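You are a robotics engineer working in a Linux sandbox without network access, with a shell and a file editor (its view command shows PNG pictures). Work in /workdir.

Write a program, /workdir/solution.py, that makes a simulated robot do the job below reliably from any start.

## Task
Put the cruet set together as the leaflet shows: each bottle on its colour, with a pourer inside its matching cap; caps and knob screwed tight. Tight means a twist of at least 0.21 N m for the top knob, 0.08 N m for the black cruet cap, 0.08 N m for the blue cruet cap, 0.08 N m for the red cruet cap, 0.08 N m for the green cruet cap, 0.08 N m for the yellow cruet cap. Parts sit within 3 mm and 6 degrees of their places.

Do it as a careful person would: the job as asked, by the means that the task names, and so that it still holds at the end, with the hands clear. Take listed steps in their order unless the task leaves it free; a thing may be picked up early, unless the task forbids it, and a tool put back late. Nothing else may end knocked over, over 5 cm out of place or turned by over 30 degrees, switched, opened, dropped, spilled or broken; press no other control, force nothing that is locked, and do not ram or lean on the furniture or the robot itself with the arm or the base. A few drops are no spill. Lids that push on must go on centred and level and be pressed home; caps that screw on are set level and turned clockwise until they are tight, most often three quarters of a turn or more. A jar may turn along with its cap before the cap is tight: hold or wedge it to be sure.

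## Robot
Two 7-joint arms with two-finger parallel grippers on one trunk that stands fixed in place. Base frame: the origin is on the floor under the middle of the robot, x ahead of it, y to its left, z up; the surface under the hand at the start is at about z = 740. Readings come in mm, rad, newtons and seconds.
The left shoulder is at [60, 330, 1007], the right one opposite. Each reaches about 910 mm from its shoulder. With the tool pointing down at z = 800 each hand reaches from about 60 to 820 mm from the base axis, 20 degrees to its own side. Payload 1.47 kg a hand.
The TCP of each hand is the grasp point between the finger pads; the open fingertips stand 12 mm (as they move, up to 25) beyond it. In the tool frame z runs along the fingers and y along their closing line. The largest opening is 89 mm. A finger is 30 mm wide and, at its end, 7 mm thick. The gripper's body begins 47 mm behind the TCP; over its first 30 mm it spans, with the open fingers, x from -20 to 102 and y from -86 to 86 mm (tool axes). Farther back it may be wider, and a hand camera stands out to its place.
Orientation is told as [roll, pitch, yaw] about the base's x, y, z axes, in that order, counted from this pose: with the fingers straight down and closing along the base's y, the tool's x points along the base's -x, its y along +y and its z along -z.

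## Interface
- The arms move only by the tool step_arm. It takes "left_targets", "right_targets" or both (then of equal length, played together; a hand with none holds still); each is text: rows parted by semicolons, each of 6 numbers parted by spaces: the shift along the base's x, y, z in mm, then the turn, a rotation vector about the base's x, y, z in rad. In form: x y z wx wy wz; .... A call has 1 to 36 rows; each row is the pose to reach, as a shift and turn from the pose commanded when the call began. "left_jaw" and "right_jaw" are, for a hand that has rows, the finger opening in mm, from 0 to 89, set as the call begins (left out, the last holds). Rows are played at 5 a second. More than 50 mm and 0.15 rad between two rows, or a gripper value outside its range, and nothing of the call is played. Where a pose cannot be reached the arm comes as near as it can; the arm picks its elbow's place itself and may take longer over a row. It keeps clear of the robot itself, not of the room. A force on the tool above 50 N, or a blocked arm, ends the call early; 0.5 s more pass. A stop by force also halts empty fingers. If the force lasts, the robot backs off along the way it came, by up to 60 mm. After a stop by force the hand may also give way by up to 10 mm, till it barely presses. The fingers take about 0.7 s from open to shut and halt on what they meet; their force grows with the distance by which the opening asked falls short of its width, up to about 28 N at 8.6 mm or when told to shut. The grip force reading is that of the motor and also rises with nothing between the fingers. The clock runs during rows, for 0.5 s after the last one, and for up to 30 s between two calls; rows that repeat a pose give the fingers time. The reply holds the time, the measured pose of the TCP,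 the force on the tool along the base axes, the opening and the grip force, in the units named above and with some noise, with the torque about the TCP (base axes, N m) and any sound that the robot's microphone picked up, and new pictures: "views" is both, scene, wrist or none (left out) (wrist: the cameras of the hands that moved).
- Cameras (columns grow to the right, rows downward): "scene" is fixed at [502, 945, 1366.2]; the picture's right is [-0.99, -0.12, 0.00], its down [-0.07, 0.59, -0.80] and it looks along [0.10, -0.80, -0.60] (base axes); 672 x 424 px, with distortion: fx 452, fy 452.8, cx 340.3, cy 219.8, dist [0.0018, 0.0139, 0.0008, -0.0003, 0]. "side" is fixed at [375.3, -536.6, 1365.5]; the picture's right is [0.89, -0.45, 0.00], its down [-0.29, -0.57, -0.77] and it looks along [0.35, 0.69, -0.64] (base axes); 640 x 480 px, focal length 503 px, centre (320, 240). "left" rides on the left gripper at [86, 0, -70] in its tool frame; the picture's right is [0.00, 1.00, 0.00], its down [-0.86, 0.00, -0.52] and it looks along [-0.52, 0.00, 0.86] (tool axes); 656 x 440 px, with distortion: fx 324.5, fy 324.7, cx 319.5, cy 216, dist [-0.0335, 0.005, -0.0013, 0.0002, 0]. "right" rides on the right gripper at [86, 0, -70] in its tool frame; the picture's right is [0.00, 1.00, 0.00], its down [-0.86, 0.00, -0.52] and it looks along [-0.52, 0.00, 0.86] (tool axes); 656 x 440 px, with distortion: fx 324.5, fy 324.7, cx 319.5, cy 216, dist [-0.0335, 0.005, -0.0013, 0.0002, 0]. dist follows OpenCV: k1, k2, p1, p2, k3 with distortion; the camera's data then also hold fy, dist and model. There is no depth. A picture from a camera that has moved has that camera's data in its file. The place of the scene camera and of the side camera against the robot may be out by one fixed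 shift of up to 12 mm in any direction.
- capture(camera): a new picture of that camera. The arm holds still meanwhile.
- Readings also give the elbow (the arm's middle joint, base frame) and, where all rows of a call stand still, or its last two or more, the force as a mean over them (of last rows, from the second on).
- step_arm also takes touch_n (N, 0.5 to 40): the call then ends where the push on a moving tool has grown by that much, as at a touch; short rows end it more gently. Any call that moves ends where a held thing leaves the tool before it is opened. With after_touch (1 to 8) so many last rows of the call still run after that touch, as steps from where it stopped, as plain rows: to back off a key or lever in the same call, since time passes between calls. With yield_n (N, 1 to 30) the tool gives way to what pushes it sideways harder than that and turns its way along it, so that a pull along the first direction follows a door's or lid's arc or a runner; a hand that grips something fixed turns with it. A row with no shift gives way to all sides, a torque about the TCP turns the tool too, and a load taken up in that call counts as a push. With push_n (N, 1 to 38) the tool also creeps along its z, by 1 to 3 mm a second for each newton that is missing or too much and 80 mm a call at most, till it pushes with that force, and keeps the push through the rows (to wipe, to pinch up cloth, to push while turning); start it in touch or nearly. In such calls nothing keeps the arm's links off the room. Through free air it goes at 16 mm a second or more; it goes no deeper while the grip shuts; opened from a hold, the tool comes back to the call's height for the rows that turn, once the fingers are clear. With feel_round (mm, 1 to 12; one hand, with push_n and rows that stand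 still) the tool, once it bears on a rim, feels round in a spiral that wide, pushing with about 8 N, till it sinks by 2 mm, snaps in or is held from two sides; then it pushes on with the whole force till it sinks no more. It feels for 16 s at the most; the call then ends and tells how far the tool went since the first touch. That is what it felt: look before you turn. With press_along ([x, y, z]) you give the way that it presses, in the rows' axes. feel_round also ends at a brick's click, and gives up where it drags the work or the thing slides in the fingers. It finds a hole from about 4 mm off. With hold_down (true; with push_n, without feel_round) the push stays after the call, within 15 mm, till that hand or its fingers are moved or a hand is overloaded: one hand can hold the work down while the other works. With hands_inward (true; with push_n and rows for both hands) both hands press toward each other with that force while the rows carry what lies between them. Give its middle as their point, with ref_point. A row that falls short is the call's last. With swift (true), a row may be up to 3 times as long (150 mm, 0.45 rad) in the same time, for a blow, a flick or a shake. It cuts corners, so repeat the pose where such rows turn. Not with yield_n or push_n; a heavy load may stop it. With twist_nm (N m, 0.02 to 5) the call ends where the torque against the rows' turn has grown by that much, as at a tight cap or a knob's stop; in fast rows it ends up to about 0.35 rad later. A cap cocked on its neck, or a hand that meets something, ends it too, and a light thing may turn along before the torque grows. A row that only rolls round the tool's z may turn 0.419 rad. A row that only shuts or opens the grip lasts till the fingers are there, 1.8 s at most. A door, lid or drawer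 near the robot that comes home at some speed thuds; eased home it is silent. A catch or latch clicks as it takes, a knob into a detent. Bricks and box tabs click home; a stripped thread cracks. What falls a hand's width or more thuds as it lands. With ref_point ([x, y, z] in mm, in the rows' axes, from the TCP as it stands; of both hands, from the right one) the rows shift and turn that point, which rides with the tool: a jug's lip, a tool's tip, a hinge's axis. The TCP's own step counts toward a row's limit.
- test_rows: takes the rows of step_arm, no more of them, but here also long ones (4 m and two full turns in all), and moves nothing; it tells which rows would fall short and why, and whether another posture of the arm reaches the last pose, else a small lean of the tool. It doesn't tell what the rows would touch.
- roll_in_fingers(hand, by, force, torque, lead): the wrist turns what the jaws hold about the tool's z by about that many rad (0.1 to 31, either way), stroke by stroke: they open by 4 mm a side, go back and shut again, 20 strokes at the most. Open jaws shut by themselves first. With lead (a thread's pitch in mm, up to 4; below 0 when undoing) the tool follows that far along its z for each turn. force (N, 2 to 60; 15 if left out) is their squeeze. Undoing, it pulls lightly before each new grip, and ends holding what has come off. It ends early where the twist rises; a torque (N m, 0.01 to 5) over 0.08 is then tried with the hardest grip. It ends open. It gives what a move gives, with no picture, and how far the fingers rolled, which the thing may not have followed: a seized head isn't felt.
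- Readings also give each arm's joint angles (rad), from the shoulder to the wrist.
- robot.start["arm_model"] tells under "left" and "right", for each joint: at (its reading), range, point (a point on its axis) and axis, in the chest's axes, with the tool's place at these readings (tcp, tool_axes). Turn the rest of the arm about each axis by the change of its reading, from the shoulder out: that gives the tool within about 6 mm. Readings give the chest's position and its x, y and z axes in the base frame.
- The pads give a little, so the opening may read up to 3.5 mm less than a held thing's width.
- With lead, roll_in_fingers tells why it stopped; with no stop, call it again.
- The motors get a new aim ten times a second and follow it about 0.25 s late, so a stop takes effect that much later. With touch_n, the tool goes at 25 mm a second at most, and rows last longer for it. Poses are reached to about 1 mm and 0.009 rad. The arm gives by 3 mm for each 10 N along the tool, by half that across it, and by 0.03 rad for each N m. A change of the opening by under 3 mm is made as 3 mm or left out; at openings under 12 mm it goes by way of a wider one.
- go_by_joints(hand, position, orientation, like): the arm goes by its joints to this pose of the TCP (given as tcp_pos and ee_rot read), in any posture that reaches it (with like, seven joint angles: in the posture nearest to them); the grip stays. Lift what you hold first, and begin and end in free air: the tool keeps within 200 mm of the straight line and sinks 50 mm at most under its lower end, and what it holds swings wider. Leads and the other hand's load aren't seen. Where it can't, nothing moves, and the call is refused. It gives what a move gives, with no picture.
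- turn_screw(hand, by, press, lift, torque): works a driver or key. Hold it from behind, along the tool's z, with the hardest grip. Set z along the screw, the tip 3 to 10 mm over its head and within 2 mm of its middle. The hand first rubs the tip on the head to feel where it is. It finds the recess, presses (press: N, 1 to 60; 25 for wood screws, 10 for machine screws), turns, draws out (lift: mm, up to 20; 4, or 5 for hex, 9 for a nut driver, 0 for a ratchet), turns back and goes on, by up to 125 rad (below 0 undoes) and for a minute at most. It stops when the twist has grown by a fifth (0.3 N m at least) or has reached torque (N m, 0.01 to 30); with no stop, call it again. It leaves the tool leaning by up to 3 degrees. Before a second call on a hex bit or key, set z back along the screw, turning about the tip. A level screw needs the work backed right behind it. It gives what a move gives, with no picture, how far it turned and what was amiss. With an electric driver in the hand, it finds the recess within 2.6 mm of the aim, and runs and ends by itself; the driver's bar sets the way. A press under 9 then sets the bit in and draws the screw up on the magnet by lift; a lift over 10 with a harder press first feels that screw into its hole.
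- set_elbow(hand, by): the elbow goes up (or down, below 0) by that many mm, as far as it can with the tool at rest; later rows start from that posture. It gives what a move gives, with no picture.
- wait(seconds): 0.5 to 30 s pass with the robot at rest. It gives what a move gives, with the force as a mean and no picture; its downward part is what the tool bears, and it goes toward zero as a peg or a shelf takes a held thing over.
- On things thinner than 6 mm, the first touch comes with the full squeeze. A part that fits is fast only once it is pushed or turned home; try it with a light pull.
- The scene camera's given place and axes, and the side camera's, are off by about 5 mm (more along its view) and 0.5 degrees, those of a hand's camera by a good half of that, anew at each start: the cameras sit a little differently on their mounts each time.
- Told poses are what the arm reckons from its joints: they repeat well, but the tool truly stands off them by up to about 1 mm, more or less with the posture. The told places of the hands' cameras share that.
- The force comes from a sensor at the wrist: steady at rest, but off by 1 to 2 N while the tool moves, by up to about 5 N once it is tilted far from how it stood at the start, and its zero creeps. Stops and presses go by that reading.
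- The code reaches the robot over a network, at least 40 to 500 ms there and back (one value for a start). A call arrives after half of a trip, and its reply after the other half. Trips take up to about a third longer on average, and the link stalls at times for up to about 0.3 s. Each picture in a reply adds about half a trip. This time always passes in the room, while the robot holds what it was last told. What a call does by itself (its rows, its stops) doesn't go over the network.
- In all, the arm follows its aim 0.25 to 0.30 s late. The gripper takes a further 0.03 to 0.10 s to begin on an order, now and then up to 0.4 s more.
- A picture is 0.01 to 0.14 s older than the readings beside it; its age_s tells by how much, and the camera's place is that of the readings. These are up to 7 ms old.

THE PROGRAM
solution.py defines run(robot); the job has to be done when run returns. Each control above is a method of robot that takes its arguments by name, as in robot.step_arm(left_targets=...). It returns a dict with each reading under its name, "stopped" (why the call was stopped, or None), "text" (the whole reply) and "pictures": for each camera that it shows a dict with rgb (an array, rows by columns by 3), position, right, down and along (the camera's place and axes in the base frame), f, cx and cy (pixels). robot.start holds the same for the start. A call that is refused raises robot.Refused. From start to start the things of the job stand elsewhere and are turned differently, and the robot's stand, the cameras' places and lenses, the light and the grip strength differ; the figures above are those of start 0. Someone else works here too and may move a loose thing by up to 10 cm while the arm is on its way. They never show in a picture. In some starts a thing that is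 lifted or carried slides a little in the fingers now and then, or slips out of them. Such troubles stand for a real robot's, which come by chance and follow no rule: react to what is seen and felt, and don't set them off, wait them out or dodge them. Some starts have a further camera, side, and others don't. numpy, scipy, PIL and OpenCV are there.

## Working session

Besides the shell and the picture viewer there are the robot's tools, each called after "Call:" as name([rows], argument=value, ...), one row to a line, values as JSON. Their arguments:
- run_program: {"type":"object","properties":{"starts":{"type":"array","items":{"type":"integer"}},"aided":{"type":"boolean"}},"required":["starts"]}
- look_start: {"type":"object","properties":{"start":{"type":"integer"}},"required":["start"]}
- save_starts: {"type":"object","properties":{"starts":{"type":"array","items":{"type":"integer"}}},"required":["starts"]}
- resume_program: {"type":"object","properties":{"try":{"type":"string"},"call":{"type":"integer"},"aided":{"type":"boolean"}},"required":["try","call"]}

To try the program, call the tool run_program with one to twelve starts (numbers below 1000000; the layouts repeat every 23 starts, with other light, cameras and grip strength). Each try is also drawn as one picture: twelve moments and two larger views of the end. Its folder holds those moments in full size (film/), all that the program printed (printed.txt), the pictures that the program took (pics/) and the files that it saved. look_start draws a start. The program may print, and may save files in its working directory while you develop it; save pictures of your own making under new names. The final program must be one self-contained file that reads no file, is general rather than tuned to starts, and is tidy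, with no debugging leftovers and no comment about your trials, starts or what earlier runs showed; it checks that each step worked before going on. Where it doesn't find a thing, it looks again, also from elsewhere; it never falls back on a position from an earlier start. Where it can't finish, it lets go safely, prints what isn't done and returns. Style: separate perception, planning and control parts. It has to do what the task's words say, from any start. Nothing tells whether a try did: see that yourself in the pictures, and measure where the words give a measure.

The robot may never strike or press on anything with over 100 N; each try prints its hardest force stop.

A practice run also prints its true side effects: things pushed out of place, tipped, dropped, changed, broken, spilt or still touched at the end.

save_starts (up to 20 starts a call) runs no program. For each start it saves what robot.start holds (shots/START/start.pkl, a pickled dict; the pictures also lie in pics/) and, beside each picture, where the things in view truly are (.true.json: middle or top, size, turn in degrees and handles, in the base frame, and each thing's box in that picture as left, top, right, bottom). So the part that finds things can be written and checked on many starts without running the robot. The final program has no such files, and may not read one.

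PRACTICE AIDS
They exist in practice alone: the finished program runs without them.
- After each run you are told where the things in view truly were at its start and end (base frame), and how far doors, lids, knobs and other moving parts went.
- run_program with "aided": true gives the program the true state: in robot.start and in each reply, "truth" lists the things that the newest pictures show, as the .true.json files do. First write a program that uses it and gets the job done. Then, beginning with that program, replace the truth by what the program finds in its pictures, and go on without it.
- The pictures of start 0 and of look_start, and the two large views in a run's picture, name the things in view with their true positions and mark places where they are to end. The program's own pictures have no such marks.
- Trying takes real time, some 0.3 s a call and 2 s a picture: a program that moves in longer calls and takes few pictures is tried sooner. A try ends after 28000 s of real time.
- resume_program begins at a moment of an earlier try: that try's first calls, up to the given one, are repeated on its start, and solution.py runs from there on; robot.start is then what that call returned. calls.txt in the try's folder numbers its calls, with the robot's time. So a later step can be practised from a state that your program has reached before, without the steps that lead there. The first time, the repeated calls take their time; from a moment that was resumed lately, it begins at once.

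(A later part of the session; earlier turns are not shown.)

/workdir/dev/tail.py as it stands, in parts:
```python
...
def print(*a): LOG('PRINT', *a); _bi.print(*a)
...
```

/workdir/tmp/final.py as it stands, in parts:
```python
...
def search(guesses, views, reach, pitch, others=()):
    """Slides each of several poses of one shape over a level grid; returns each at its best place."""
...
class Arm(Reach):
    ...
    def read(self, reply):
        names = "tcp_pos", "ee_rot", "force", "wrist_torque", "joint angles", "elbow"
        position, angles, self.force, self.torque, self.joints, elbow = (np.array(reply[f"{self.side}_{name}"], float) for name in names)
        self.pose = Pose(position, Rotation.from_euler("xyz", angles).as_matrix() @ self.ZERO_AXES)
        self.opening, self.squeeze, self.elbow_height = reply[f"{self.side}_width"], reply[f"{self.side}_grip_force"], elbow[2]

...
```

```bash
cd /workdir; dev/sm.py '034*' | sed -E 's/ \|[0-9]+ T\w+C A[-0-9.]+( A[-0-9.]+)?//g'
```

```text
034_start102 S19/19 |83 guard h G-2.7 G0.1 |142 knob h P5.10 |179 Tknob B0.32 G-0.1 |532 P I(1 t74 0.43) R I(1 t73 0.51) R |596 blueC !!617 blue cap sat tight on mat S5/5 |648 blueC P-4.00 |704 redC e |746 greenC h P-1.10 B0.14 B0.14 B0.16 B0.14 B0.14 P-0.90 !!1054 The cruet set is assembled. END 1054 2099 cpu 119

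034_start92 S19/19 |83 guard h G-0.5 |132 knob h P6.70 |168 Tknob B0.39 G-0.7 |352 yellowB e |381 blackB e L |560 P I(1 t73 0.38) R I(1 t73 0.46) R |834 blackC I(32 t91 0.58) L e B0.14 B0.27 B0.14 B0.14 B0.14 !!1063 The cruet set is assembled. END 1063 2371 cpu 119

034_start93 S19/19 |81 guard h G-2.5 G0.9 |138 knob h P7.30 |170 Tknob B0.39 G0.8 |247 blueB I(3 t90 0.77) L I(3 t90 0.76) R |393 yellowB e |422 blackB e |570 P I(1 t108 0.41) L I(0 t73 0.45) R |632 blueC I(1 t90 0.77) R I(1 t91 0.80) R |834 blackC e B0.14 B0.15 B0.14 B0.15 B0.15 !!1047 The cruet set is assembled. END 1047 2576 cpu 158

034_start94 S19/19 !!50 stand is not where it was S19/19 |120 guard e h G-0.5 |170 knob h P6.00 |207 Tknob B0.36 G-0.6 |552 P I(1 t73 0.50) L |595 P I(0 t108 0.38) R I(1 t108 0.45) L I(0 t73 0.43) R |835 yellowC e |878 blackC I(0 t91 0.50) L B0.14 B0.15 B0.15 B0.14 B0.14 !!1112 The cruet set is assembled. END 1112 2324 cpu 165

034_start95 S19/19 |58 short I(1 t90 0.76) L |98 guard h G1.1 |147 knob h P6.70 |178 Tknob B0.36 G0.9 |700 greenC I(33 t90 0.69) L B0.15 B0.14 B0.14 B0.14 B0.14 !!1048 The cruet set is assembled. END 1048 2250 cpu 111

034_start96 S19/19 |58 short I(36 t90 0.70) e L |101 guard h G-1.4 G0.1 |160 knob h P7.10 |191 Tknob B0.31 G0.1 |426 P I(1 t1 0.40) e |665 redC I(32 t90 0.73) L h P2.10 |840 blackC I(0 t91 0.55) L B-0.02 B0.00 B0.05 B0.15 B0.16 B0.14 B0.15 B0.14 !!1091 The cruet set is assembled. END 1091 2413 cpu 129

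034_start97 S19/19 |81 guard h G-2.8 G0.4 |138 knob h P6.20 |174 Tknob B0.32 G0.2 |626 redC R h N(-1.2 0.5 0.36) |728 yellowC R !!755 left hand shut to 0 mm instead of 31 mm S2/2 |783 yellowC P-4.00 |839 blackC e B0.14 B0.14 B0.14 B0.15 B0.14 !!1045 The cruet set is assembled. END 1045 2271 cpu 118

034_start98 S19/19 |81 guard h G0.3 |133 knob h P5.60 |169 Tknob B0.31 G0.2 |240 blueB e |267 redB I(0 t0 0.36) L |310 greenB R e |395 blackB e R |508 P e R |695 redC I(33 t90 0.78) L |815 yellowC I(33 t90 0.79) R I(32 t89 0.79) R B0.18 B0.14 B0.16 B0.14 B0.14 !!1116 The cruet set is assembled. END 1116 2396 cpu 125

034_start99 S19/19 !!50 stand is not where it was S19/19 |120 guard h G-0.8 |171 knob h P5.90 |207 Tknob B0.37 G-0.9 |442 P e |620 blueC I(0 t91 0.77) L B0.15 B0.15 B0.14 B0.14 B0.14 !!1057 The cruet set is assembled. END 1057 2341 cpu 141
```

Call:
run_program(starts=[100,101,103,104,105,106,107,108,109,116])

```text
start 100: the program ran to its end; ended at 3079 s after 1414 calls; force stops 0; side effects: none; picture: runs/035_start100/film.png
truly, at the start (base frame, mm): cruet stand middle [585.0, 100.0, 815.0], turned -90.0 degrees; short sleeve middle [502.0, 482.0, 749.0], turned -173.0 degrees; long sleeve middle [475.0, 478.0, 773.0], turned -176.0 degrees; ring guard middle [648.0, 307.0, 760.0], turned 92.0 degrees; black banded cruet middle [665.0, -145.0, 798.0], turned -90.0 degrees; pourer middle [633.0, -231.0, 763.0], turned 58.0 degrees; blue banded cruet middle [515.0, -70.0, 798.0], turned -90.0 degrees; pourer middle [531.0, -245.0, 763.0], turned -100.0 degrees; red banded cruet middle [733.0, 34.0, 760.0], turned -5.0 degrees; pourer middle [557.0, -288.0, 763.0], turned 143.0 degrees; green banded cruet middle [591.0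, -161.0, 798.0], turned -120.0 degrees; pourer middle [634.0, -297.0, 763.0], turned 6.0 degrees; yellow banded cruet middle [615.0, -70.0, 798.0], turned -90.0 degrees; pourer middle [716.0, -192.0, 763.0], turned 104.0 degrees; top knob middle [510.0, 275.0, 763.0], turned 90.0 degrees; black cruet cap middle [481.0, -133.0, 766.0], turned 77.0 degrees
truly, at the end (base frame, mm): cruet stand middle [421.0, 101.0, 815.0], turned -67.0 degrees; short sleeve middle [422.0, 101.0, 774.0], turned -169.0 degrees; long sleeve middle [422.0, 101.0, 845.0], turned 97.0 degrees; ring guard middle [427.0, 99.0, 802.0], turned 77.0 degrees; black banded cruet middle [369.0, 78.0, 804.0], turned 126.0 degrees; pourer middle [452.0, 151.0, 855.0], turned 140.0 degrees; blue banded cruet middle [427.0, 43.0, 804.0], turned -121.0 degrees; pourer middle [427.0, 43.0, 855.0], turned -82.0 degrees; red banded cruet middle [479.0, 88.0, 804.0], turned 3.0 degrees; pourer middle [479.0, 88.0, 855.0], turned -125.0 degrees; green banded cruet middle [452.0, 151.0, 804.0], turned -39.0 degrees; pourer middle [368.0, 78.0, 855.0], turned 74.0 degrees; yellow banded cruet middle [384.0, 144.0, 804.0], turned -80.0 degrees; pourer middle [384.0, 144.0, 855.0], turned 107.0 degrees; top knob middle [421.0, 101.0, 891.0], turned 86.0 degrees; black cruet cap middle [369.0, 78.0, 857.0], turned 82.0 degrees
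Setback on trying to fit the short sleeve: the short sleeve slipped
Setback on trying to fit the guard: the guard slipped
Setback on trying to fit the knob: the left hand shut to 0 mm instead of 32 mm
Setback on trying to fit the black bottle: the black bottle slipped
The cruet set is assembled.

start 101: the program ran to its end; ended at 2446 s after 1101 calls; force stops 0; side effects: none; picture: runs/035_start101/film.png
truly, at the start (base frame, mm): cruet stand middle [635.0, 200.0, 815.0], turned -90.0 degrees; short sleeve middle [632.0, 472.0, 768.0], turned -58.0 degrees; long sleeve middle [661.0, 575.0, 773.0], turned 168.0 degrees; ring guard middle [744.0, 445.0, 760.0], turned 93.0 degrees; black banded cruet middle [715.0, -45.0, 798.0], turned -90.0 degrees; pourer middle [552.0, -75.0, 763.0], turned -23.0 degrees; blue banded cruet middle [565.0, 30.0, 798.0], turned -90.0 degrees; pourer middle [579.0, -19.0, 763.0], turned -60.0 degrees; red banded cruet middle [778.0, 137.0, 760.0], turned -178.0 degrees; pourer middle [525.0, -33.0, 763.0], turned 24.0 degrees; green banded cruet middle [803.0, -45.0, 798.0], turned -24.0 degrees; pourer middle [626.0, -117.0, 763.0], turned -89.0 degrees; yellow banded cruet middle [658.0, 57.0, 798.0], turned -133.0 degrees; pourer middle [634.0, -79.0, 763.0], turned 7.0 degrees; top knob middle [600.0, 362.0, 763.0], turned -157.0 degrees; black cruet cap middle [658.0, -25.0, 766.0], turned 128.0 degrees
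truly, at the end (base frame, mm): cruet stand middle [429.0, 198.0, 815.0], turned -67.0 degrees; short sleeve middle [429.0, 198.0, 774.0], turned -68.0 degrees; long sleeve middle [429.0, 198.0, 845.0], turned 172.0 degrees; ring guard middle [435.0, 197.0, 802.0], turned 77.0 degrees; black banded cruet middle [376.0, 175.0, 804.0], turned -63.0 degrees; pourer middle [460.0, 249.0, 855.0], turned 37.0 degrees; blue banded cruet middle [434.0, 141.0, 804.0], turned -104.0 degrees; pourer middle [486.0, 185.0, 855.0], turned -28.0 degrees; red banded cruet middle [486.0, 185.0, 804.0], turned -28.0 degrees; pourer middle [434.0, 140.0, 855.0], turned 27.0 degrees; green banded cruet middle [459.0, 249.0, 804.0], turned 28.0 degrees; pourer middle [377.0, 175.0, 855.0], turned -50.0 degrees; yellow banded cruet middle [392.0, 241.0, 804.0], turned 146.0 degrees; pourer middle [392.0, 241.0, 855.0], turned -50.0 degrees; top knob middle [429.0, 198.0, 891.0], turned -159.0 degrees; black cruet cap middle [376.0, 175.0, 857.0], turned 160.0 degrees
The cruet set is assembled.

start 103: the program ran to its end; ended at 2537 s after 1188 calls; force stops 0; side effects: none; picture: runs/035_start103/film.png
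truly, at the start (base frame, mm): cruet stand middle [707.0, 108.0, 815.0], turned 170.0 degrees; short sleeve middle [675.0, 455.0, 768.0], turned 112.0 degrees; long sleeve middle [576.0, 440.0, 783.0], turned 74.0 degrees; ring guard middle [699.0, 345.0, 760.0], turned -90.0 degrees; black banded cruet middle [715.0, -145.0, 798.0], turned -90.0 degrees; pourer middle [811.0, -237.0, 763.0], turned 19.0 degrees; blue banded cruet middle [601.0, -63.0, 798.0], turned -145.0 degrees; pourer middle [704.0, -237.0, 763.0], turned 149.0 degrees; red banded cruet middle [753.0, -53.0, 798.0], turned 89.0 degrees; pourer middle [665.0, -220.0, 763.0], turned -90.0 degrees; green banded cruet middle [530.0, -287.0, 798.0], turned -21.0 degrees; pourer middle [658.0, -152.0, 763.0], turned 39.0 degrees; yellow banded cruet middle [665.0, -70.0, 798.0], turned -90.0 degrees; pourer middle [538.0, -175.0, 763.0], turned -144.0 degrees; top knob middle [560.0, 275.0, 763.0], turned 90.0 degrees; black cruet cap middle [754.0, -231.0, 766.0], turned 83.0 degrees
truly, at the end (base frame, mm): cruet stand middle [429.0, 102.0, 815.0], turned -139.0 degrees; short sleeve middle [429.0, 102.0, 774.0], turned 135.0 degrees; long sleeve middle [429.0, 102.0, 845.0], turned 170.0 degrees; ring guard middle [424.0, 100.0, 802.0], turned -67.0 degrees; black banded cruet middle [392.0, 146.0, 804.0], turned -47.0 degrees; pourer middle [392.0, 146.0, 855.0], turned 87.0 degrees; blue banded cruet middle [375.0, 81.0, 804.0], turned -153.0 degrees; pourer middle [459.0, 150.0, 855.0], turned -130.0 degrees; red banded cruet middle [433.0, 44.0, 804.0], turned -139.0 degrees; pourer middle [486.0, 88.0, 855.0], turned -7.0 degrees; green banded cruet middle [486.0, 88.0, 804.0], turned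 159.0 degrees; pourer middle [433.0, 45.0, 855.0], turned -168.0 degrees; yellow banded cruet middle [459.0, 151.0, 804.0], turned -27.0 degrees; pourer middle [375.0, 81.0, 855.0], turned -125.0 degrees; top knob middle [429.0, 102.0, 891.0], turned 109.0 degrees; black cruet cap middle [392.0, 146.0, 857.0], turned -179.0 degrees
Setback on trying to fit the green bottle: the green bottle slipped
The cruet set is assembled.

start 104: the program ran to its end; ended at 2454 s after 1164 calls; force stops 0; side effects: none; picture: runs/035_start104/film.png
truly, at the start (base frame, mm): cruet stand middle [585.0, 150.0, 815.0], turned -90.0 degrees; short sleeve middle [492.0, 484.0, 768.0], turned -90.0 degrees; long sleeve middle [509.0, 549.0, 773.0], turned 20.0 degrees; ring guard middle [674.0, 357.0, 760.0], turned -15.0 degrees; black banded cruet middle [642.0, -73.0, 798.0], turned 147.0 degrees; pourer middle [514.0, -128.0, 763.0], turned -171.0 degrees; blue banded cruet middle [557.0, 7.0, 798.0], turned 92.0 degrees; pourer middle [591.0, -139.0, 763.0], turned -5.0 degrees; red banded cruet middle [740.0, 91.0, 788.0], turned 178.0 degrees; pourer middle [633.0, -180.0, 763.0], turned 3.0 degrees; green banded cruet middle [565.0, -95.0, 798.0], turned -90.0 degrees; pourer middle [707.0, -162.0, 763.0], turned 65.0 degrees; yellow banded cruet middle [649.0, 9.0, 798.0], turned 26.0 degrees; pourer middle [550.0, -239.0, 763.0], turned -68.0 degrees; top knob middle [510.0, 325.0, 763.0], turned 90.0 degrees; black cruet cap middle [732.0, -48.0, 766.0], turned -35.0 degrees
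truly, at the end (base frame, mm): cruet stand middle [401.0, 150.0, 815.0], turned -67.0 degrees; short sleeve middle [402.0, 150.0, 774.0], turned -114.0 degrees; long sleeve middle [402.0, 150.0, 845.0], turned 27.0 degrees; ring guard middle [402.0, 145.0, 802.0], turned 5.0 degrees; black banded cruet middle [349.0, 128.0, 804.0], turned 167.0 degrees; blue banded cruet middle [407.0, 92.0, 804.0], turned -1.0 degrees; red banded cruet middle [459.0, 137.0, 804.0], turned -168.0 degrees; pourer middle [363.0, 193.0, 855.0], turned 43.0 degrees; green banded cruet middle [432.0, 200.0, 804.0], turned -21.0 degrees; pourer middle [349.0, 128.0, 855.0], turned 100.0 degrees; yellow banded cruet middle [363.0, 194.0, 804.0], turned 15.0 degrees; top knob middle [401.0, 150.0, 891.0], turned 71.0 degrees; black cruet cap middle [349.0, 128.0, 857.0], turned -8.0 degrees; blue cruet cap middle [407.0, 92.0, 857.0], turned 166.0 degrees; red cruet cap middle [459.0, 137.0, 857.0], turned -52.0 degrees; green cruet cap middle [432.0, 200.0, 857.0], turned 172.0 degrees
Setback on trying to fit the pourer: the left hand shut to 0 mm instead of 11 mm
The cruet set is assembled.

start 105: the program ran to its end; ended at 2344 s after 1114 calls; force stops 0; side effects: none; picture: runs/035_start105/film.png
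truly, at the start (base frame, mm): cruet stand middle [585.0, 100.0, 815.0], turned -90.0 degrees; short sleeve middle [446.0, 302.0, 749.0], turned -94.0 degrees; long sleeve middle [538.0, 504.0, 749.0], turned -1.0 degrees; ring guard middle [694.0, 315.0, 760.0], turned -84.0 degrees; black banded cruet middle [470.0, -134.0, 798.0], turned 8.0 degrees; pourer middle [730.0, -292.0, 763.0], turned -73.0 degrees; blue banded cruet middle [548.0, -35.0, 798.0], turned -17.0 degrees; pourer middle [774.0, -233.0, 753.0], turned -174.0 degrees; red banded cruet middle [727.0, 117.0, 788.0], turned 135.0 degrees; pourer middle [593.0, -209.0, 763.0], turned -67.0 degrees; green banded cruet middle [541.0, -117.0, 798.0], turned 76.0 degrees; pourer middle [635.0, -208.0, 763.0], turned 113.0 degrees; yellow banded cruet middle [615.0, -70.0, 798.0], turned -90.0 degrees; pourer middle [610.0, -156.0, 763.0], turned -51.0 degrees; top knob middle [510.0, 275.0, 763.0], turned 90.0 degrees; black cruet cap middle [688.0, -157.0, 766.0], turned -147.0 degrees
truly, at the end (base frame, mm): cruet stand middle [423.0, 103.0, 815.0], turned -67.0 degrees; short sleeve middle [423.0, 103.0, 774.0], turned -20.0 degrees; long sleeve middle [423.0, 103.0, 845.0], turned -45.0 degrees; ring guard middle [418.0, 101.0, 802.0], turned -66.0 degrees; black banded cruet middle [371.0, 80.0, 804.0], turned 22.0 degrees; pourer middle [370.0, 80.0, 855.0], turned -2.0 degrees; blue banded cruet middle [429.0, 45.0, 804.0], turned -25.0 degrees; pourer middle [385.0, 146.0, 855.0], turned -141.0 degrees; red banded cruet middle [481.0, 91.0, 804.0], turned 120.0 degrees; pourer middle [481.0, 91.0, 855.0], turned -22.0 degrees; green banded cruet middle [453.0, 155.0, 804.0], turned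 114.0 degrees; pourer middle [453.0, 155.0, 855.0], turned -173.0 degrees; yellow banded cruet middle [385.0, 146.0, 804.0], turned -95.0 degrees; pourer middle [428.0, 45.0, 855.0], turned -22.0 degrees; top knob middle [423.0, 103.0, 891.0], turned 81.0 degrees; black cruet cap middle [371.0, 80.0, 857.0], turned -95.0 degrees
The cruet set is assembled.

start 106: the program ran to its end; ended at 2194 s after 1052 calls; force stops 0; side effects: none; picture: runs/035_start106/film.png
truly, at the start (base frame, mm): cruet stand middle [515.0, 312.0, 815.0], turned 96.0 degrees; short sleeve middle [557.0, 486.0, 768.0], turned 88.0 degrees; long sleeve middle [426.0, 583.0, 749.0], turned -89.0 degrees; ring guard middle [623.0, 638.0, 760.0], turned 90.0 degrees; black banded cruet middle [687.0, 47.0, 798.0], turned 105.0 degrees; pourer middle [623.0, 90.0, 763.0], turned 136.0 degrees; blue banded cruet middle [515.0, 130.0, 798.0], turned -90.0 degrees; pourer middle [798.0, 37.0, 750.0], turned 106.0 degrees; red banded cruet middle [747.0, 348.0, 788.0], turned -121.0 degrees; pourer middle [499.0, -46.0, 763.0], turned 41.0 degrees; green banded cruet middle [559.0, 20.0, 798.0], turned 28.0 degrees; pourer middle [517.0, 77.0, 763.0], turned 121.0 degrees; yellow banded cruet middle [622.0, 161.0, 798.0], turned 135.0 degrees; pourer middle [573.0, 92.0, 763.0], turned -5.0 degrees; top knob middle [655.0, 464.0, 763.0], turned 175.0 degrees; black cruet cap middle [784.0, -107.0, 755.0], turned 90.0 degrees
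truly, at the end (base frame, mm): cruet stand middle [423.0, 322.0, 815.0], turned 149.0 degrees; short sleeve middle [424.0, 322.0, 774.0], turned 127.0 degrees; long sleeve middle [423.0, 322.0, 845.0], turned -94.0 degrees; ring guard middle [429.0, 321.0, 802.0], turned 78.0 degrees; black banded cruet middle [453.0, 371.0, 804.0], turned 129.0 degrees; pourer middle [480.0, 309.0, 855.0], turned 131.0 degrees; blue banded cruet middle [386.0, 367.0, 804.0], turned 24.0 degrees; pourer middle [453.0, 371.0, 855.0], turned -5.0 degrees; red banded cruet middle [371.0, 300.0, 804.0], turned -73.0 degrees; pourer middle [428.0, 265.0, 855.0], turned 128.0 degrees; green banded cruet middle [428.0, 265.0, 804.0], turned 108.0 degrees; pourer middle [385.0, 366.0, 855.0], turned -134.0 degrees; yellow banded cruet middle [480.0, 309.0, 804.0], turned 122.0 degrees; pourer middle [371.0, 300.0, 855.0], turned 62.0 degrees; top knob middle [423.0, 322.0, 891.0], turned -163.0 degrees; black cruet cap middle [453.0, 371.0, 857.0], turned 142.0 degrees
The cruet set is assembled.

start 107: the program ran to its end; ended at 2341 s after 1058 calls; force stops 0; side effects: none; picture: runs/035_start107/film.png
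truly, at the start (base frame, mm): cruet stand middle [585.0, 250.0, 815.0], turned -90.0 degrees; short sleeve middle [640.0, 606.0, 768.0], turned -18.0 degrees; long sleeve middle [520.0, 599.0, 783.0], turned -178.0 degrees; ring guard middle [675.0, 460.0, 760.0], turned 102.0 degrees; black banded cruet middle [633.0, 8.0, 798.0], turned -134.0 degrees; pourer middle [437.0, 2.0, 750.0], turned 82.0 degrees; blue banded cruet middle [515.0, 80.0, 798.0], turned -90.0 degrees; pourer middle [499.0, 1.0, 763.0], turned 135.0 degrees; red banded cruet middle [732.0, 196.0, 788.0], turned 4.0 degrees; pourer middle [639.0, -90.0, 763.0], turned 117.0 degrees; green banded cruet middle [565.0, 5.0, 798.0], turned -90.0 degrees; pourer middle [712.0, -30.0, 763.0], turned 22.0 degrees; yellow banded cruet middle [624.0, 114.0, 798.0], turned -58.0 degrees; pourer middle [755.0, -9.0, 763.0], turned -131.0 degrees; top knob middle [510.0, 425.0, 763.0], turned 90.0 degrees; black cruet cap middle [560.0, -122.0, 766.0], turned 36.0 degrees
truly, at the end (base frame, mm): cruet stand middle [423.0, 250.0, 815.0], turned -67.0 degrees; short sleeve middle [423.0, 250.0, 774.0], turned -10.0 degrees; ring guard middle [429.0, 250.0, 802.0], turned 77.0 degrees; black banded cruet middle [371.0, 228.0, 804.0], turned -137.0 degrees; pourer middle [371.0, 227.0, 855.0], turned 45.0 degrees; blue banded cruet middle [429.0, 192.0, 804.0], turned -128.0 degrees; pourer middle [429.0, 192.0, 855.0], turned -141.0 degrees; red banded cruet middle [481.0, 238.0, 804.0], turned 21.0 degrees; pourer middle [481.0, 238.0, 855.0], turned -142.0 degrees; green banded cruet middle [453.0, 301.0, 804.0], turned -34.0 degrees; pourer middle [453.0, 301.0, 855.0], turned 69.0 degrees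; yellow banded cruet middle [384.0, 294.0, 804.0], turned -64.0 degrees; pourer middle [384.0, 294.0, 855.0], turned -92.0 degrees; top knob middle [423.0, 250.0, 891.0], turned 76.0 degrees; black cruet cap middle [371.0, 228.0, 857.0], turned 61.0 degrees; blue cruet cap middle [429.0, 192.0, 857.0], turned 115.0 degrees
Setback on trying to fit the blue cap: the left hand shut to 0 mm instead of 31 mm
The cruet set is assembled.

start 108: the program ran to its end; ended at 2707 s after 1159 calls; force stops 0; side effects: none; picture: runs/035_start108/film.png
truly, at the start (base frame, mm): cruet stand middle [605.0, 200.0, 815.0], turned -94.0 degrees; short sleeve middle [546.0, 468.0, 768.0], turned 22.0 degrees; long sleeve middle [620.0, 574.0, 773.0], turned 145.0 degrees; ring guard middle [672.0, 429.0, 760.0], turned 179.0 degrees; black banded cruet middle [639.0, -41.0, 798.0], turned -10.0 degrees; pourer middle [720.0, -66.0, 763.0], turned -82.0 degrees; blue banded cruet middle [515.0, 30.0, 798.0], turned -90.0 degrees; pourer middle [490.0, -161.0, 763.0], turned -115.0 degrees; red banded cruet middle [741.0, 93.0, 788.0], turned -95.0 degrees; pourer middle [515.0, -120.0, 763.0], turned 159.0 degrees; green banded cruet middle [496.0, -34.0, 798.0], turned -44.0 degrees; pourer middle [593.0, -92.0, 763.0], turned -150.0 degrees; yellow banded cruet middle [651.0, 27.0, 798.0], turned -55.0 degrees; pourer middle [646.0, -113.0, 763.0], turned 4.0 degrees; top knob middle [510.0, 375.0, 763.0], turned 90.0 degrees; black cruet cap middle [538.0, -204.0, 766.0], turned 87.0 degrees
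truly, at the end (base frame, mm): cruet stand middle [422.0, 203.0, 815.0], turned -67.0 degrees; short sleeve middle [422.0, 203.0, 774.0], turned 0.0 degrees; long sleeve middle [422.0, 203.0, 845.0], turned 59.0 degrees; ring guard middle [424.0, 208.0, 802.0], turned 149.0 degrees; black banded cruet middle [370.0, 181.0, 804.0], turned 32.0 degrees; pourer middle [369.0, 182.0, 855.0], turned -29.0 degrees; blue banded cruet middle [426.0, 144.0, 804.0], turned 176.0 degrees; pourer middle [478.0, 189.0, 855.0], turned -98.0 degrees; red banded cruet middle [478.0, 190.0, 804.0], turned -106.0 degrees; pourer middle [426.0, 144.0, 855.0], turned 80.0 degrees; green banded cruet middle [453.0, 253.0, 804.0], turned -28.0 degrees; pourer middle [453.0, 253.0, 855.0], turned -144.0 degrees; yellow banded cruet middle [384.0, 248.0, 804.0], turned 100.0 degrees; pourer middle [385.0, 248.0, 855.0], turned 1.0 degrees; top knob middle [422.0, 203.0, 891.0], turned 75.0 degrees; black cruet cap middle [370.0, 181.0, 857.0], turned 143.0 degrees
Setback on trying to fit the yellow bottle: the yellow bottle slipped
Setback on trying to fit the red cap: the right hand shut to 0 mm instead of 31 mm
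The cruet set is assembled.

start 109: the program ran to its end; ended at 2436 s after 1101 calls; force stops 0; side effects: none; picture: runs/035_start109/film.png
truly, at the start (base frame, mm): cruet stand middle [585.0, 150.0, 815.0], turned -90.0 degrees; short sleeve middle [535.0, 370.0, 768.0], turned -142.0 degrees; long sleeve middle [472.0, 387.0, 783.0], turned -22.0 degrees; ring guard middle [629.0, 495.0, 760.0], turned -169.0 degrees; black banded cruet middle [654.0, -95.0, 798.0], turned -124.0 degrees; pourer middle [639.0, -147.0, 763.0], turned 176.0 degrees; blue banded cruet middle [549.0, 11.0, 798.0], turned 42.0 degrees; pourer middle [555.0, -170.0, 763.0], turned -90.0 degrees; red banded cruet middle [729.0, 157.0, 788.0], turned -27.0 degrees; pourer middle [492.0, -56.0, 763.0], turned -166.0 degrees; green banded cruet middle [538.0, -111.0, 798.0], turned 64.0 degrees; pourer middle [795.0, -221.0, 750.0], turned 81.0 degrees; yellow banded cruet middle [650.0, -20.0, 798.0], turned 66.0 degrees; pourer middle [694.0, -172.0, 763.0], turned 126.0 degrees; top knob middle [510.0, 325.0, 763.0], turned 90.0 degrees; black cruet cap middle [757.0, -118.0, 766.0], turned 104.0 degrees
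truly, at the end (base frame, mm): cruet stand middle [404.0, 153.0, 815.0], turned -67.0 degrees; short sleeve middle [404.0, 153.0, 774.0], turned -151.0 degrees; long sleeve middle [404.0, 154.0, 845.0], turned -102.0 degrees; ring guard middle [407.0, 158.0, 802.0], turned 150.0 degrees; black banded cruet middle [352.0, 130.0, 804.0], turned -65.0 degrees; pourer middle [434.0, 204.0, 855.0], turned -96.0 degrees; blue banded cruet middle [410.0, 94.0, 804.0], turned -31.0 degrees; red banded cruet middle [461.0, 140.0, 804.0], turned -44.0 degrees; pourer middle [410.0, 94.0, 855.0], turned 145.0 degrees; green banded cruet middle [434.0, 204.0, 804.0], turned 129.0 degrees; pourer middle [352.0, 130.0, 855.0], turned 100.0 degrees; yellow banded cruet middle [365.0, 196.0, 804.0], turned 93.0 degrees; top knob middle [404.0, 153.0, 891.0], turned 80.0 degrees; black cruet cap middle [352.0, 130.0, 857.0], turned 161.0 degrees; blue cruet cap middle [410.0, 94.0, 857.0], turned -161.0 degrees; red cruet cap middle [461.0, 140.0, 857.0], turned 105.0 degrees
The cruet set is assembled.

start 116: the program ran to its end; ended at 2382 s after 1119 calls; force stops 0; side effects: none; picture: runs/035_start116/film.png
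truly, at the start (base frame, mm): cruet stand middle [609.0, 264.0, 815.0], turned -88.0 degrees; short sleeve middle [547.0, 625.0, 758.0], turned -65.0 degrees; long sleeve middle [477.0, 590.0, 783.0], turned -110.0 degrees; ring guard middle [649.0, 495.0, 760.0], turned -90.0 degrees; black banded cruet middle [497.0, -22.0, 798.0], turned -99.0 degrees; pourer middle [528.0, -86.0, 763.0], turned 171.0 degrees; blue banded cruet middle [523.0, 171.0, 761.0], turned -157.0 degrees; pourer middle [571.0, 32.0, 763.0], turned -5.0 degrees; red banded cruet middle [739.0, 116.0, 798.0], turned 103.0 degrees; pourer middle [683.0, -118.0, 763.0], turned -179.0 degrees; green banded cruet middle [731.0, -19.0, 798.0], turned 73.0 degrees; pourer middle [429.0, 36.0, 750.0], turned 99.0 degrees; yellow banded cruet middle [641.0, 79.0, 798.0], turned 145.0 degrees; pourer middle [596.0, -21.0, 763.0], turned -54.0 degrees; top knob middle [510.0, 425.0, 763.0], turned 90.0 degrees; black cruet cap middle [555.0, -133.0, 766.0], turned 90.0 degrees
truly, at the end (base frame, mm): cruet stand middle [405.0, 291.0, 815.0], turned -67.0 degrees; short sleeve middle [406.0, 291.0, 774.0], turned -88.0 degrees; long sleeve middle [406.0, 291.0, 845.0], turned -115.0 degrees; ring guard middle [400.0, 289.0, 802.0], turned -67.0 degrees; black banded cruet middle [354.0, 268.0, 804.0], turned -59.0 degrees; blue banded cruet middle [411.0, 233.0, 804.0], turned 48.0 degrees; pourer middle [411.0, 233.0, 855.0], turned 78.0 degrees; red banded cruet middle [464.0, 278.0, 804.0], turned 126.0 degrees; pourer middle [366.0, 333.0, 855.0], turned -133.0 degrees; green banded cruet middle [435.0, 342.0, 804.0], turned 149.0 degrees; pourer middle [354.0, 268.0, 855.0], turned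 165.0 degrees; yellow banded cruet middle [367.0, 334.0, 804.0], turned 143.0 degrees; pourer middle [435.0, 342.0, 855.0], turned -5.0 degrees; top knob middle [405.0, 291.0, 891.0], turned 78.0 degrees; black cruet cap middle [354.0, 268.0, 857.0], turned 148.0 degrees; blue cruet cap middle [411.0, 233.0, 856.0], turned -171.0 degrees
Setback on trying to fit the pourer: the pourer was not found
The cruet set is assembled.
```

```bash
cd /workdir; dev/sm.py '035*' | sed -E 's/ \|[0-9]+ T\w+C A[-0-9.]+( A[-0-9.]+)?//g'
```

```text
035_start100 S19/19 |59 short L I(37 t90 0.70) L !!91 short sleeve slipped S19/19 |118 short C(1.1 -0.9 -1.1 0.01) C(-0.4 -0.0 0.1 0.07) C(-0.2 -1.5 -1.3 0.07) I(1 t90 0.75) e L I(0 t91 0.75) R |186 guard !!198 guard slipped S18/18 |225 guard C(1.3 -0.6 -2.2 0.17) C(0.9 0.8 -2.6 0.18) C(-1.1 -1.3 -1.4 0.14) h G5.3 G0.1 |263 long e |289 knob !!300 left hand shut to 0 mm instead of 32 mm S16/16 |327 knob P-4.00 h P6.70 |369 Tknob B0.35 G-0.0 |434 blueB e |461 redB I(1 t90 0.78) L I(4 t0 0.75) |506 greenB R e |550 yellowB R e |594 blackB R !!623 black bottle slipped S11/11 |651 blackB P-4.00 I(2 t90 0.73) L I(1 t90 0.69) R I(4 t0 0.72) |991 redC R h P4.20 |1038 greenC I(2 t91 0.82) R I(0 t91 0.78) e R B0.02 B0.01 B0.01 B-0.01 B-0.01 B0.14 B0.14 B0.14 B0.14 B0.14 !!1414 The cruet set is assembled. END 1414 3079 cpu 254

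035_start101 S19/19 |81 guard h G-1.0 |131 knob h P7.60 |162 Tknob B0.35 G-1.1 |247 blueB e |274 redB I(1 t90 0.76) L I(5 t90 0.78) R |614 blueC R h P5.70 B0.15 B0.14 B0.14 B0.14 B0.01 B0.02 B0.03 B0.02 B0.03 B0.02 B0.02 B0.15 !!1101 The cruet set is assembled. END 1101 2446 cpu 114

035_start103 S19/19 |81 guard h G0.4 |132 knob h P5.80 |168 Tknob B0.39 G0.4 |261 redB R e |304 greenB R !!333 green bottle slipped S13/13 |361 greenB P-4.00 I(1 t90 0.74) L |458 blackB R e |758 redC h P4.10 |789 greenC R h P5.40 |836 yellowC R h N(-1.5 -0.0 0.35) B0.02 B0.02 B0.02 B0.01 B0.03 B0.03 B0.03 B0.14 B0.15 B0.14 B0.14 B0.02 B0.02 B0.02 B0.02 B0.02 B0.14 !!1188 The cruet set is assembled. END 1188 2537 cpu 136

035_start104 S19/19 |81 guard h G0.4 |132 knob h P5.70 |168 Tknob B0.34 G0.4 |473 P R !!500 left hand shut to 0 mm instead of 11 mm S8/8 |527 P P-4.00 R |584 P e R |727 redC I(0 t90 0.78) L |843 yellowC I(32 t90 0.79) R I(1 t179 0.70) L I(6 t90 0.80) R B0.15 B0.15 B0.14 B0.14 B0.14 !!1164 The cruet set is assembled. END 1164 2454 cpu 152

035_start105 S19/19 |58 short I(5 t90 0.60) R |104 guard h G0.6 |128 long I(1 t90 0.82) L e |176 knob h P5.60 |212 Tknob B0.41 G0.5 |805 yellowC I(1 t90 0.78) R I(0 t89 0.77) R B0.15 B0.14 B0.14 B0.14 B0.15 !!1114 The cruet set is assembled. END 1114 2344 cpu 117

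035_start106 S19/19 |81 guard e h G0.9 |106 long I(1 t90 0.82) L |150 knob h P6.50 |186 Tknob B0.33 G0.8 |348 yellowB e |523 P I(1 t74 0.49) L I(0 t73 0.39) R |627 redC I(33 t90 0.70) L |786 blackC I(32 t90 0.49) R I(1 t179 0.66) L I(8 t89 0.66) R B0.15 B0.15 B0.14 B0.15 B0.14 !!1052 The cruet set is assembled. END 1052 2194 cpu 134

035_start107 S19/19 |81 guard e h G-0.2 |131 knob h P7.60 |163 Tknob B0.38 G-0.4 |360 blackB e |540 P I(0 t73 0.42) L |583 blueC R !!610 left hand shut to 0 mm instead of 31 mm S5/5 |637 blueC P-4.00 h N(0.2 -0.9 0.41) B0.14 B0.14 B0.14 B0.14 B0.14 !!1058 The cruet set is assembled. END 1058 2341 cpu 121

035_start108 S19/19 |81 guard h G2.0 G0.0 |141 knob h P5.80 |177 Tknob B0.33 G-0.1 |342 yellowB !!355 yellow bottle slipped S12/12 |382 yellowB P-4.00 I(0 t90 0.74) e L I(5 t90 0.81) R I(7 t0 0.69) h |719 redC R !!730 right hand shut to 0 mm instead of 31 mm S4/4 |758 redC P-4.00 R B0.14 B0.15 B0.14 B0.15 B0.14 !!1159 The cruet set is assembled. END 1159 2706 cpu 159

035_start109 S19/19 |81 guard h G2.6 G0.3 |142 knob h P5.70 |178 Tknob B0.31 G0.4 |580 P I(2 t73 0.44) R I(0 t73 0.41) R e |759 greenC R h N(-0.9 -0.2 0.43) B0.14 B0.14 B0.14 B0.14 B0.15 !!1101 The cruet set is assembled. END 1101 2436 cpu 116

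035_start116 S18/19 S18/19 |109 guard h G-2.2 G0.1 |167 knob h P5.50 |203 Tknob B0.34 G0.0 |274 blueB I(0 t90 0.78) L I(3 t90 0.79) R I(4 t0 0.70) |420 yellowB e |449 blackB e |597 P !!597 pourer was not found S6/6 |624 P P-4.00 I(2 t108 0.40) L I(1 t73 0.41) R |701 blueC I(1 t90 0.78) R I(1 t91 0.81) R B0.14 B0.31 B0.15 B0.14 B0.15 !!1119 The cruet set is assembled. END 1119 2382 cpu 188
```

```bash
cd /workdir; cat > tmp/tq.py <<'EOF'
import re,glob,sys
for f in sorted(glob.glob('runs/034_start92/log.txt')+glob.glob('runs/035_start116/log.txt')+glob.glob('runs/032_start14/log.txt')+glob.glob('runs/034_start98/log.txt')):
    L=open(f).read().split('\n'); print(f)
    for i,l in enumerate(L):
        if 'BORNE' in l and float(l.split()[-1])>.1:
            j=i
            while 'twist_nm' not in L[j]: j-=1
            row=[]
            for k in [j-3]+list(range(j,i)):
                m=re.search(r'\] \[[^\]]*, ([-\d.]+)\] F \[.*?\] T \[.*?, ([-\d.]+)\]',L[k])
                if m: row.append((float(m[1]),float(m[2])))
            print('  ',' '.join('%.2f'%(t-row[0][1]) for a,t in row[1:]), ' turned %.2f'%(row[0][0]-row[1][0]))
EOF
python3 tmp/tq.py; grep -l crack runs/*/log.txt; grep -h -o "heard[^']*" runs/03[245]*/log.txt | sort | uniq -c
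```

```text
runs/032_start14/log.txt
   -0.18 0.24 0.20 0.38 0.02  turned 0.01
   -0.07 0.11 0.13 0.14 0.00  turned 0.02
   -0.03 0.07 0.09 0.10 0.13 0.16 0.00  turned 0.57
   -0.08 0.11 0.13 0.13 0.14 0.00  turned 0.01
   -0.08 0.11 0.13 0.15 0.00  turned 0.01
   -0.08 0.09 0.11 0.13 0.13 0.13 0.31 0.00  turned 0.02
runs/034_start92/log.txt
   -0.04 0.15 0.14 0.19 0.16 0.27 0.39 0.00  turned 0.04
   -0.11 0.13 0.14 -0.01  turned 0.01
   -0.06 0.09 0.10 0.13 0.13 0.13 0.27 0.00  turned 0.02
   -0.07 0.08 0.09 0.12 0.14 0.00  turned 0.01
   -0.11 0.12 0.14 0.00  turned 0.01
   -0.08 0.09 0.11 0.14 -0.01  turned 0.02
runs/034_start98/log.txt
   -0.04 0.27 0.17 0.17 0.18 0.17 0.18 0.25 0.23 0.26 0.31 0.01  turned 0.16
   -0.10 0.10 0.09 0.12 0.13 0.18 -0.02  turned 0.02
   -0.06 0.11 0.13 0.14 0.00  turned 0.01
   -0.04 0.08 0.12 0.13 0.16 0.01  turned 0.02
   -0.10 0.13 0.14 -0.01  turned 0.01
   -0.06 0.09 0.10 0.12 0.14 0.00  turned 0.01
runs/035_start116/log.txt
   -0.10 0.11 0.13 0.22 0.25 0.21 0.05 0.29 0.26 0.34 0.00  turned 0.08
   -0.06 0.09 0.12 0.11 0.14 -0.01  turned 0.02
   -0.09 0.10 0.13 0.13 0.13 0.31 0.00  turned 0.01
   -0.07 0.13 0.15 0.01  turned 0.01
   -0.08 0.14 -0.01  turned 0.01
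   -0.10 0.11 0.12 0.13 0.15 -0.02  turned 0.01
      2 heard: thud
```

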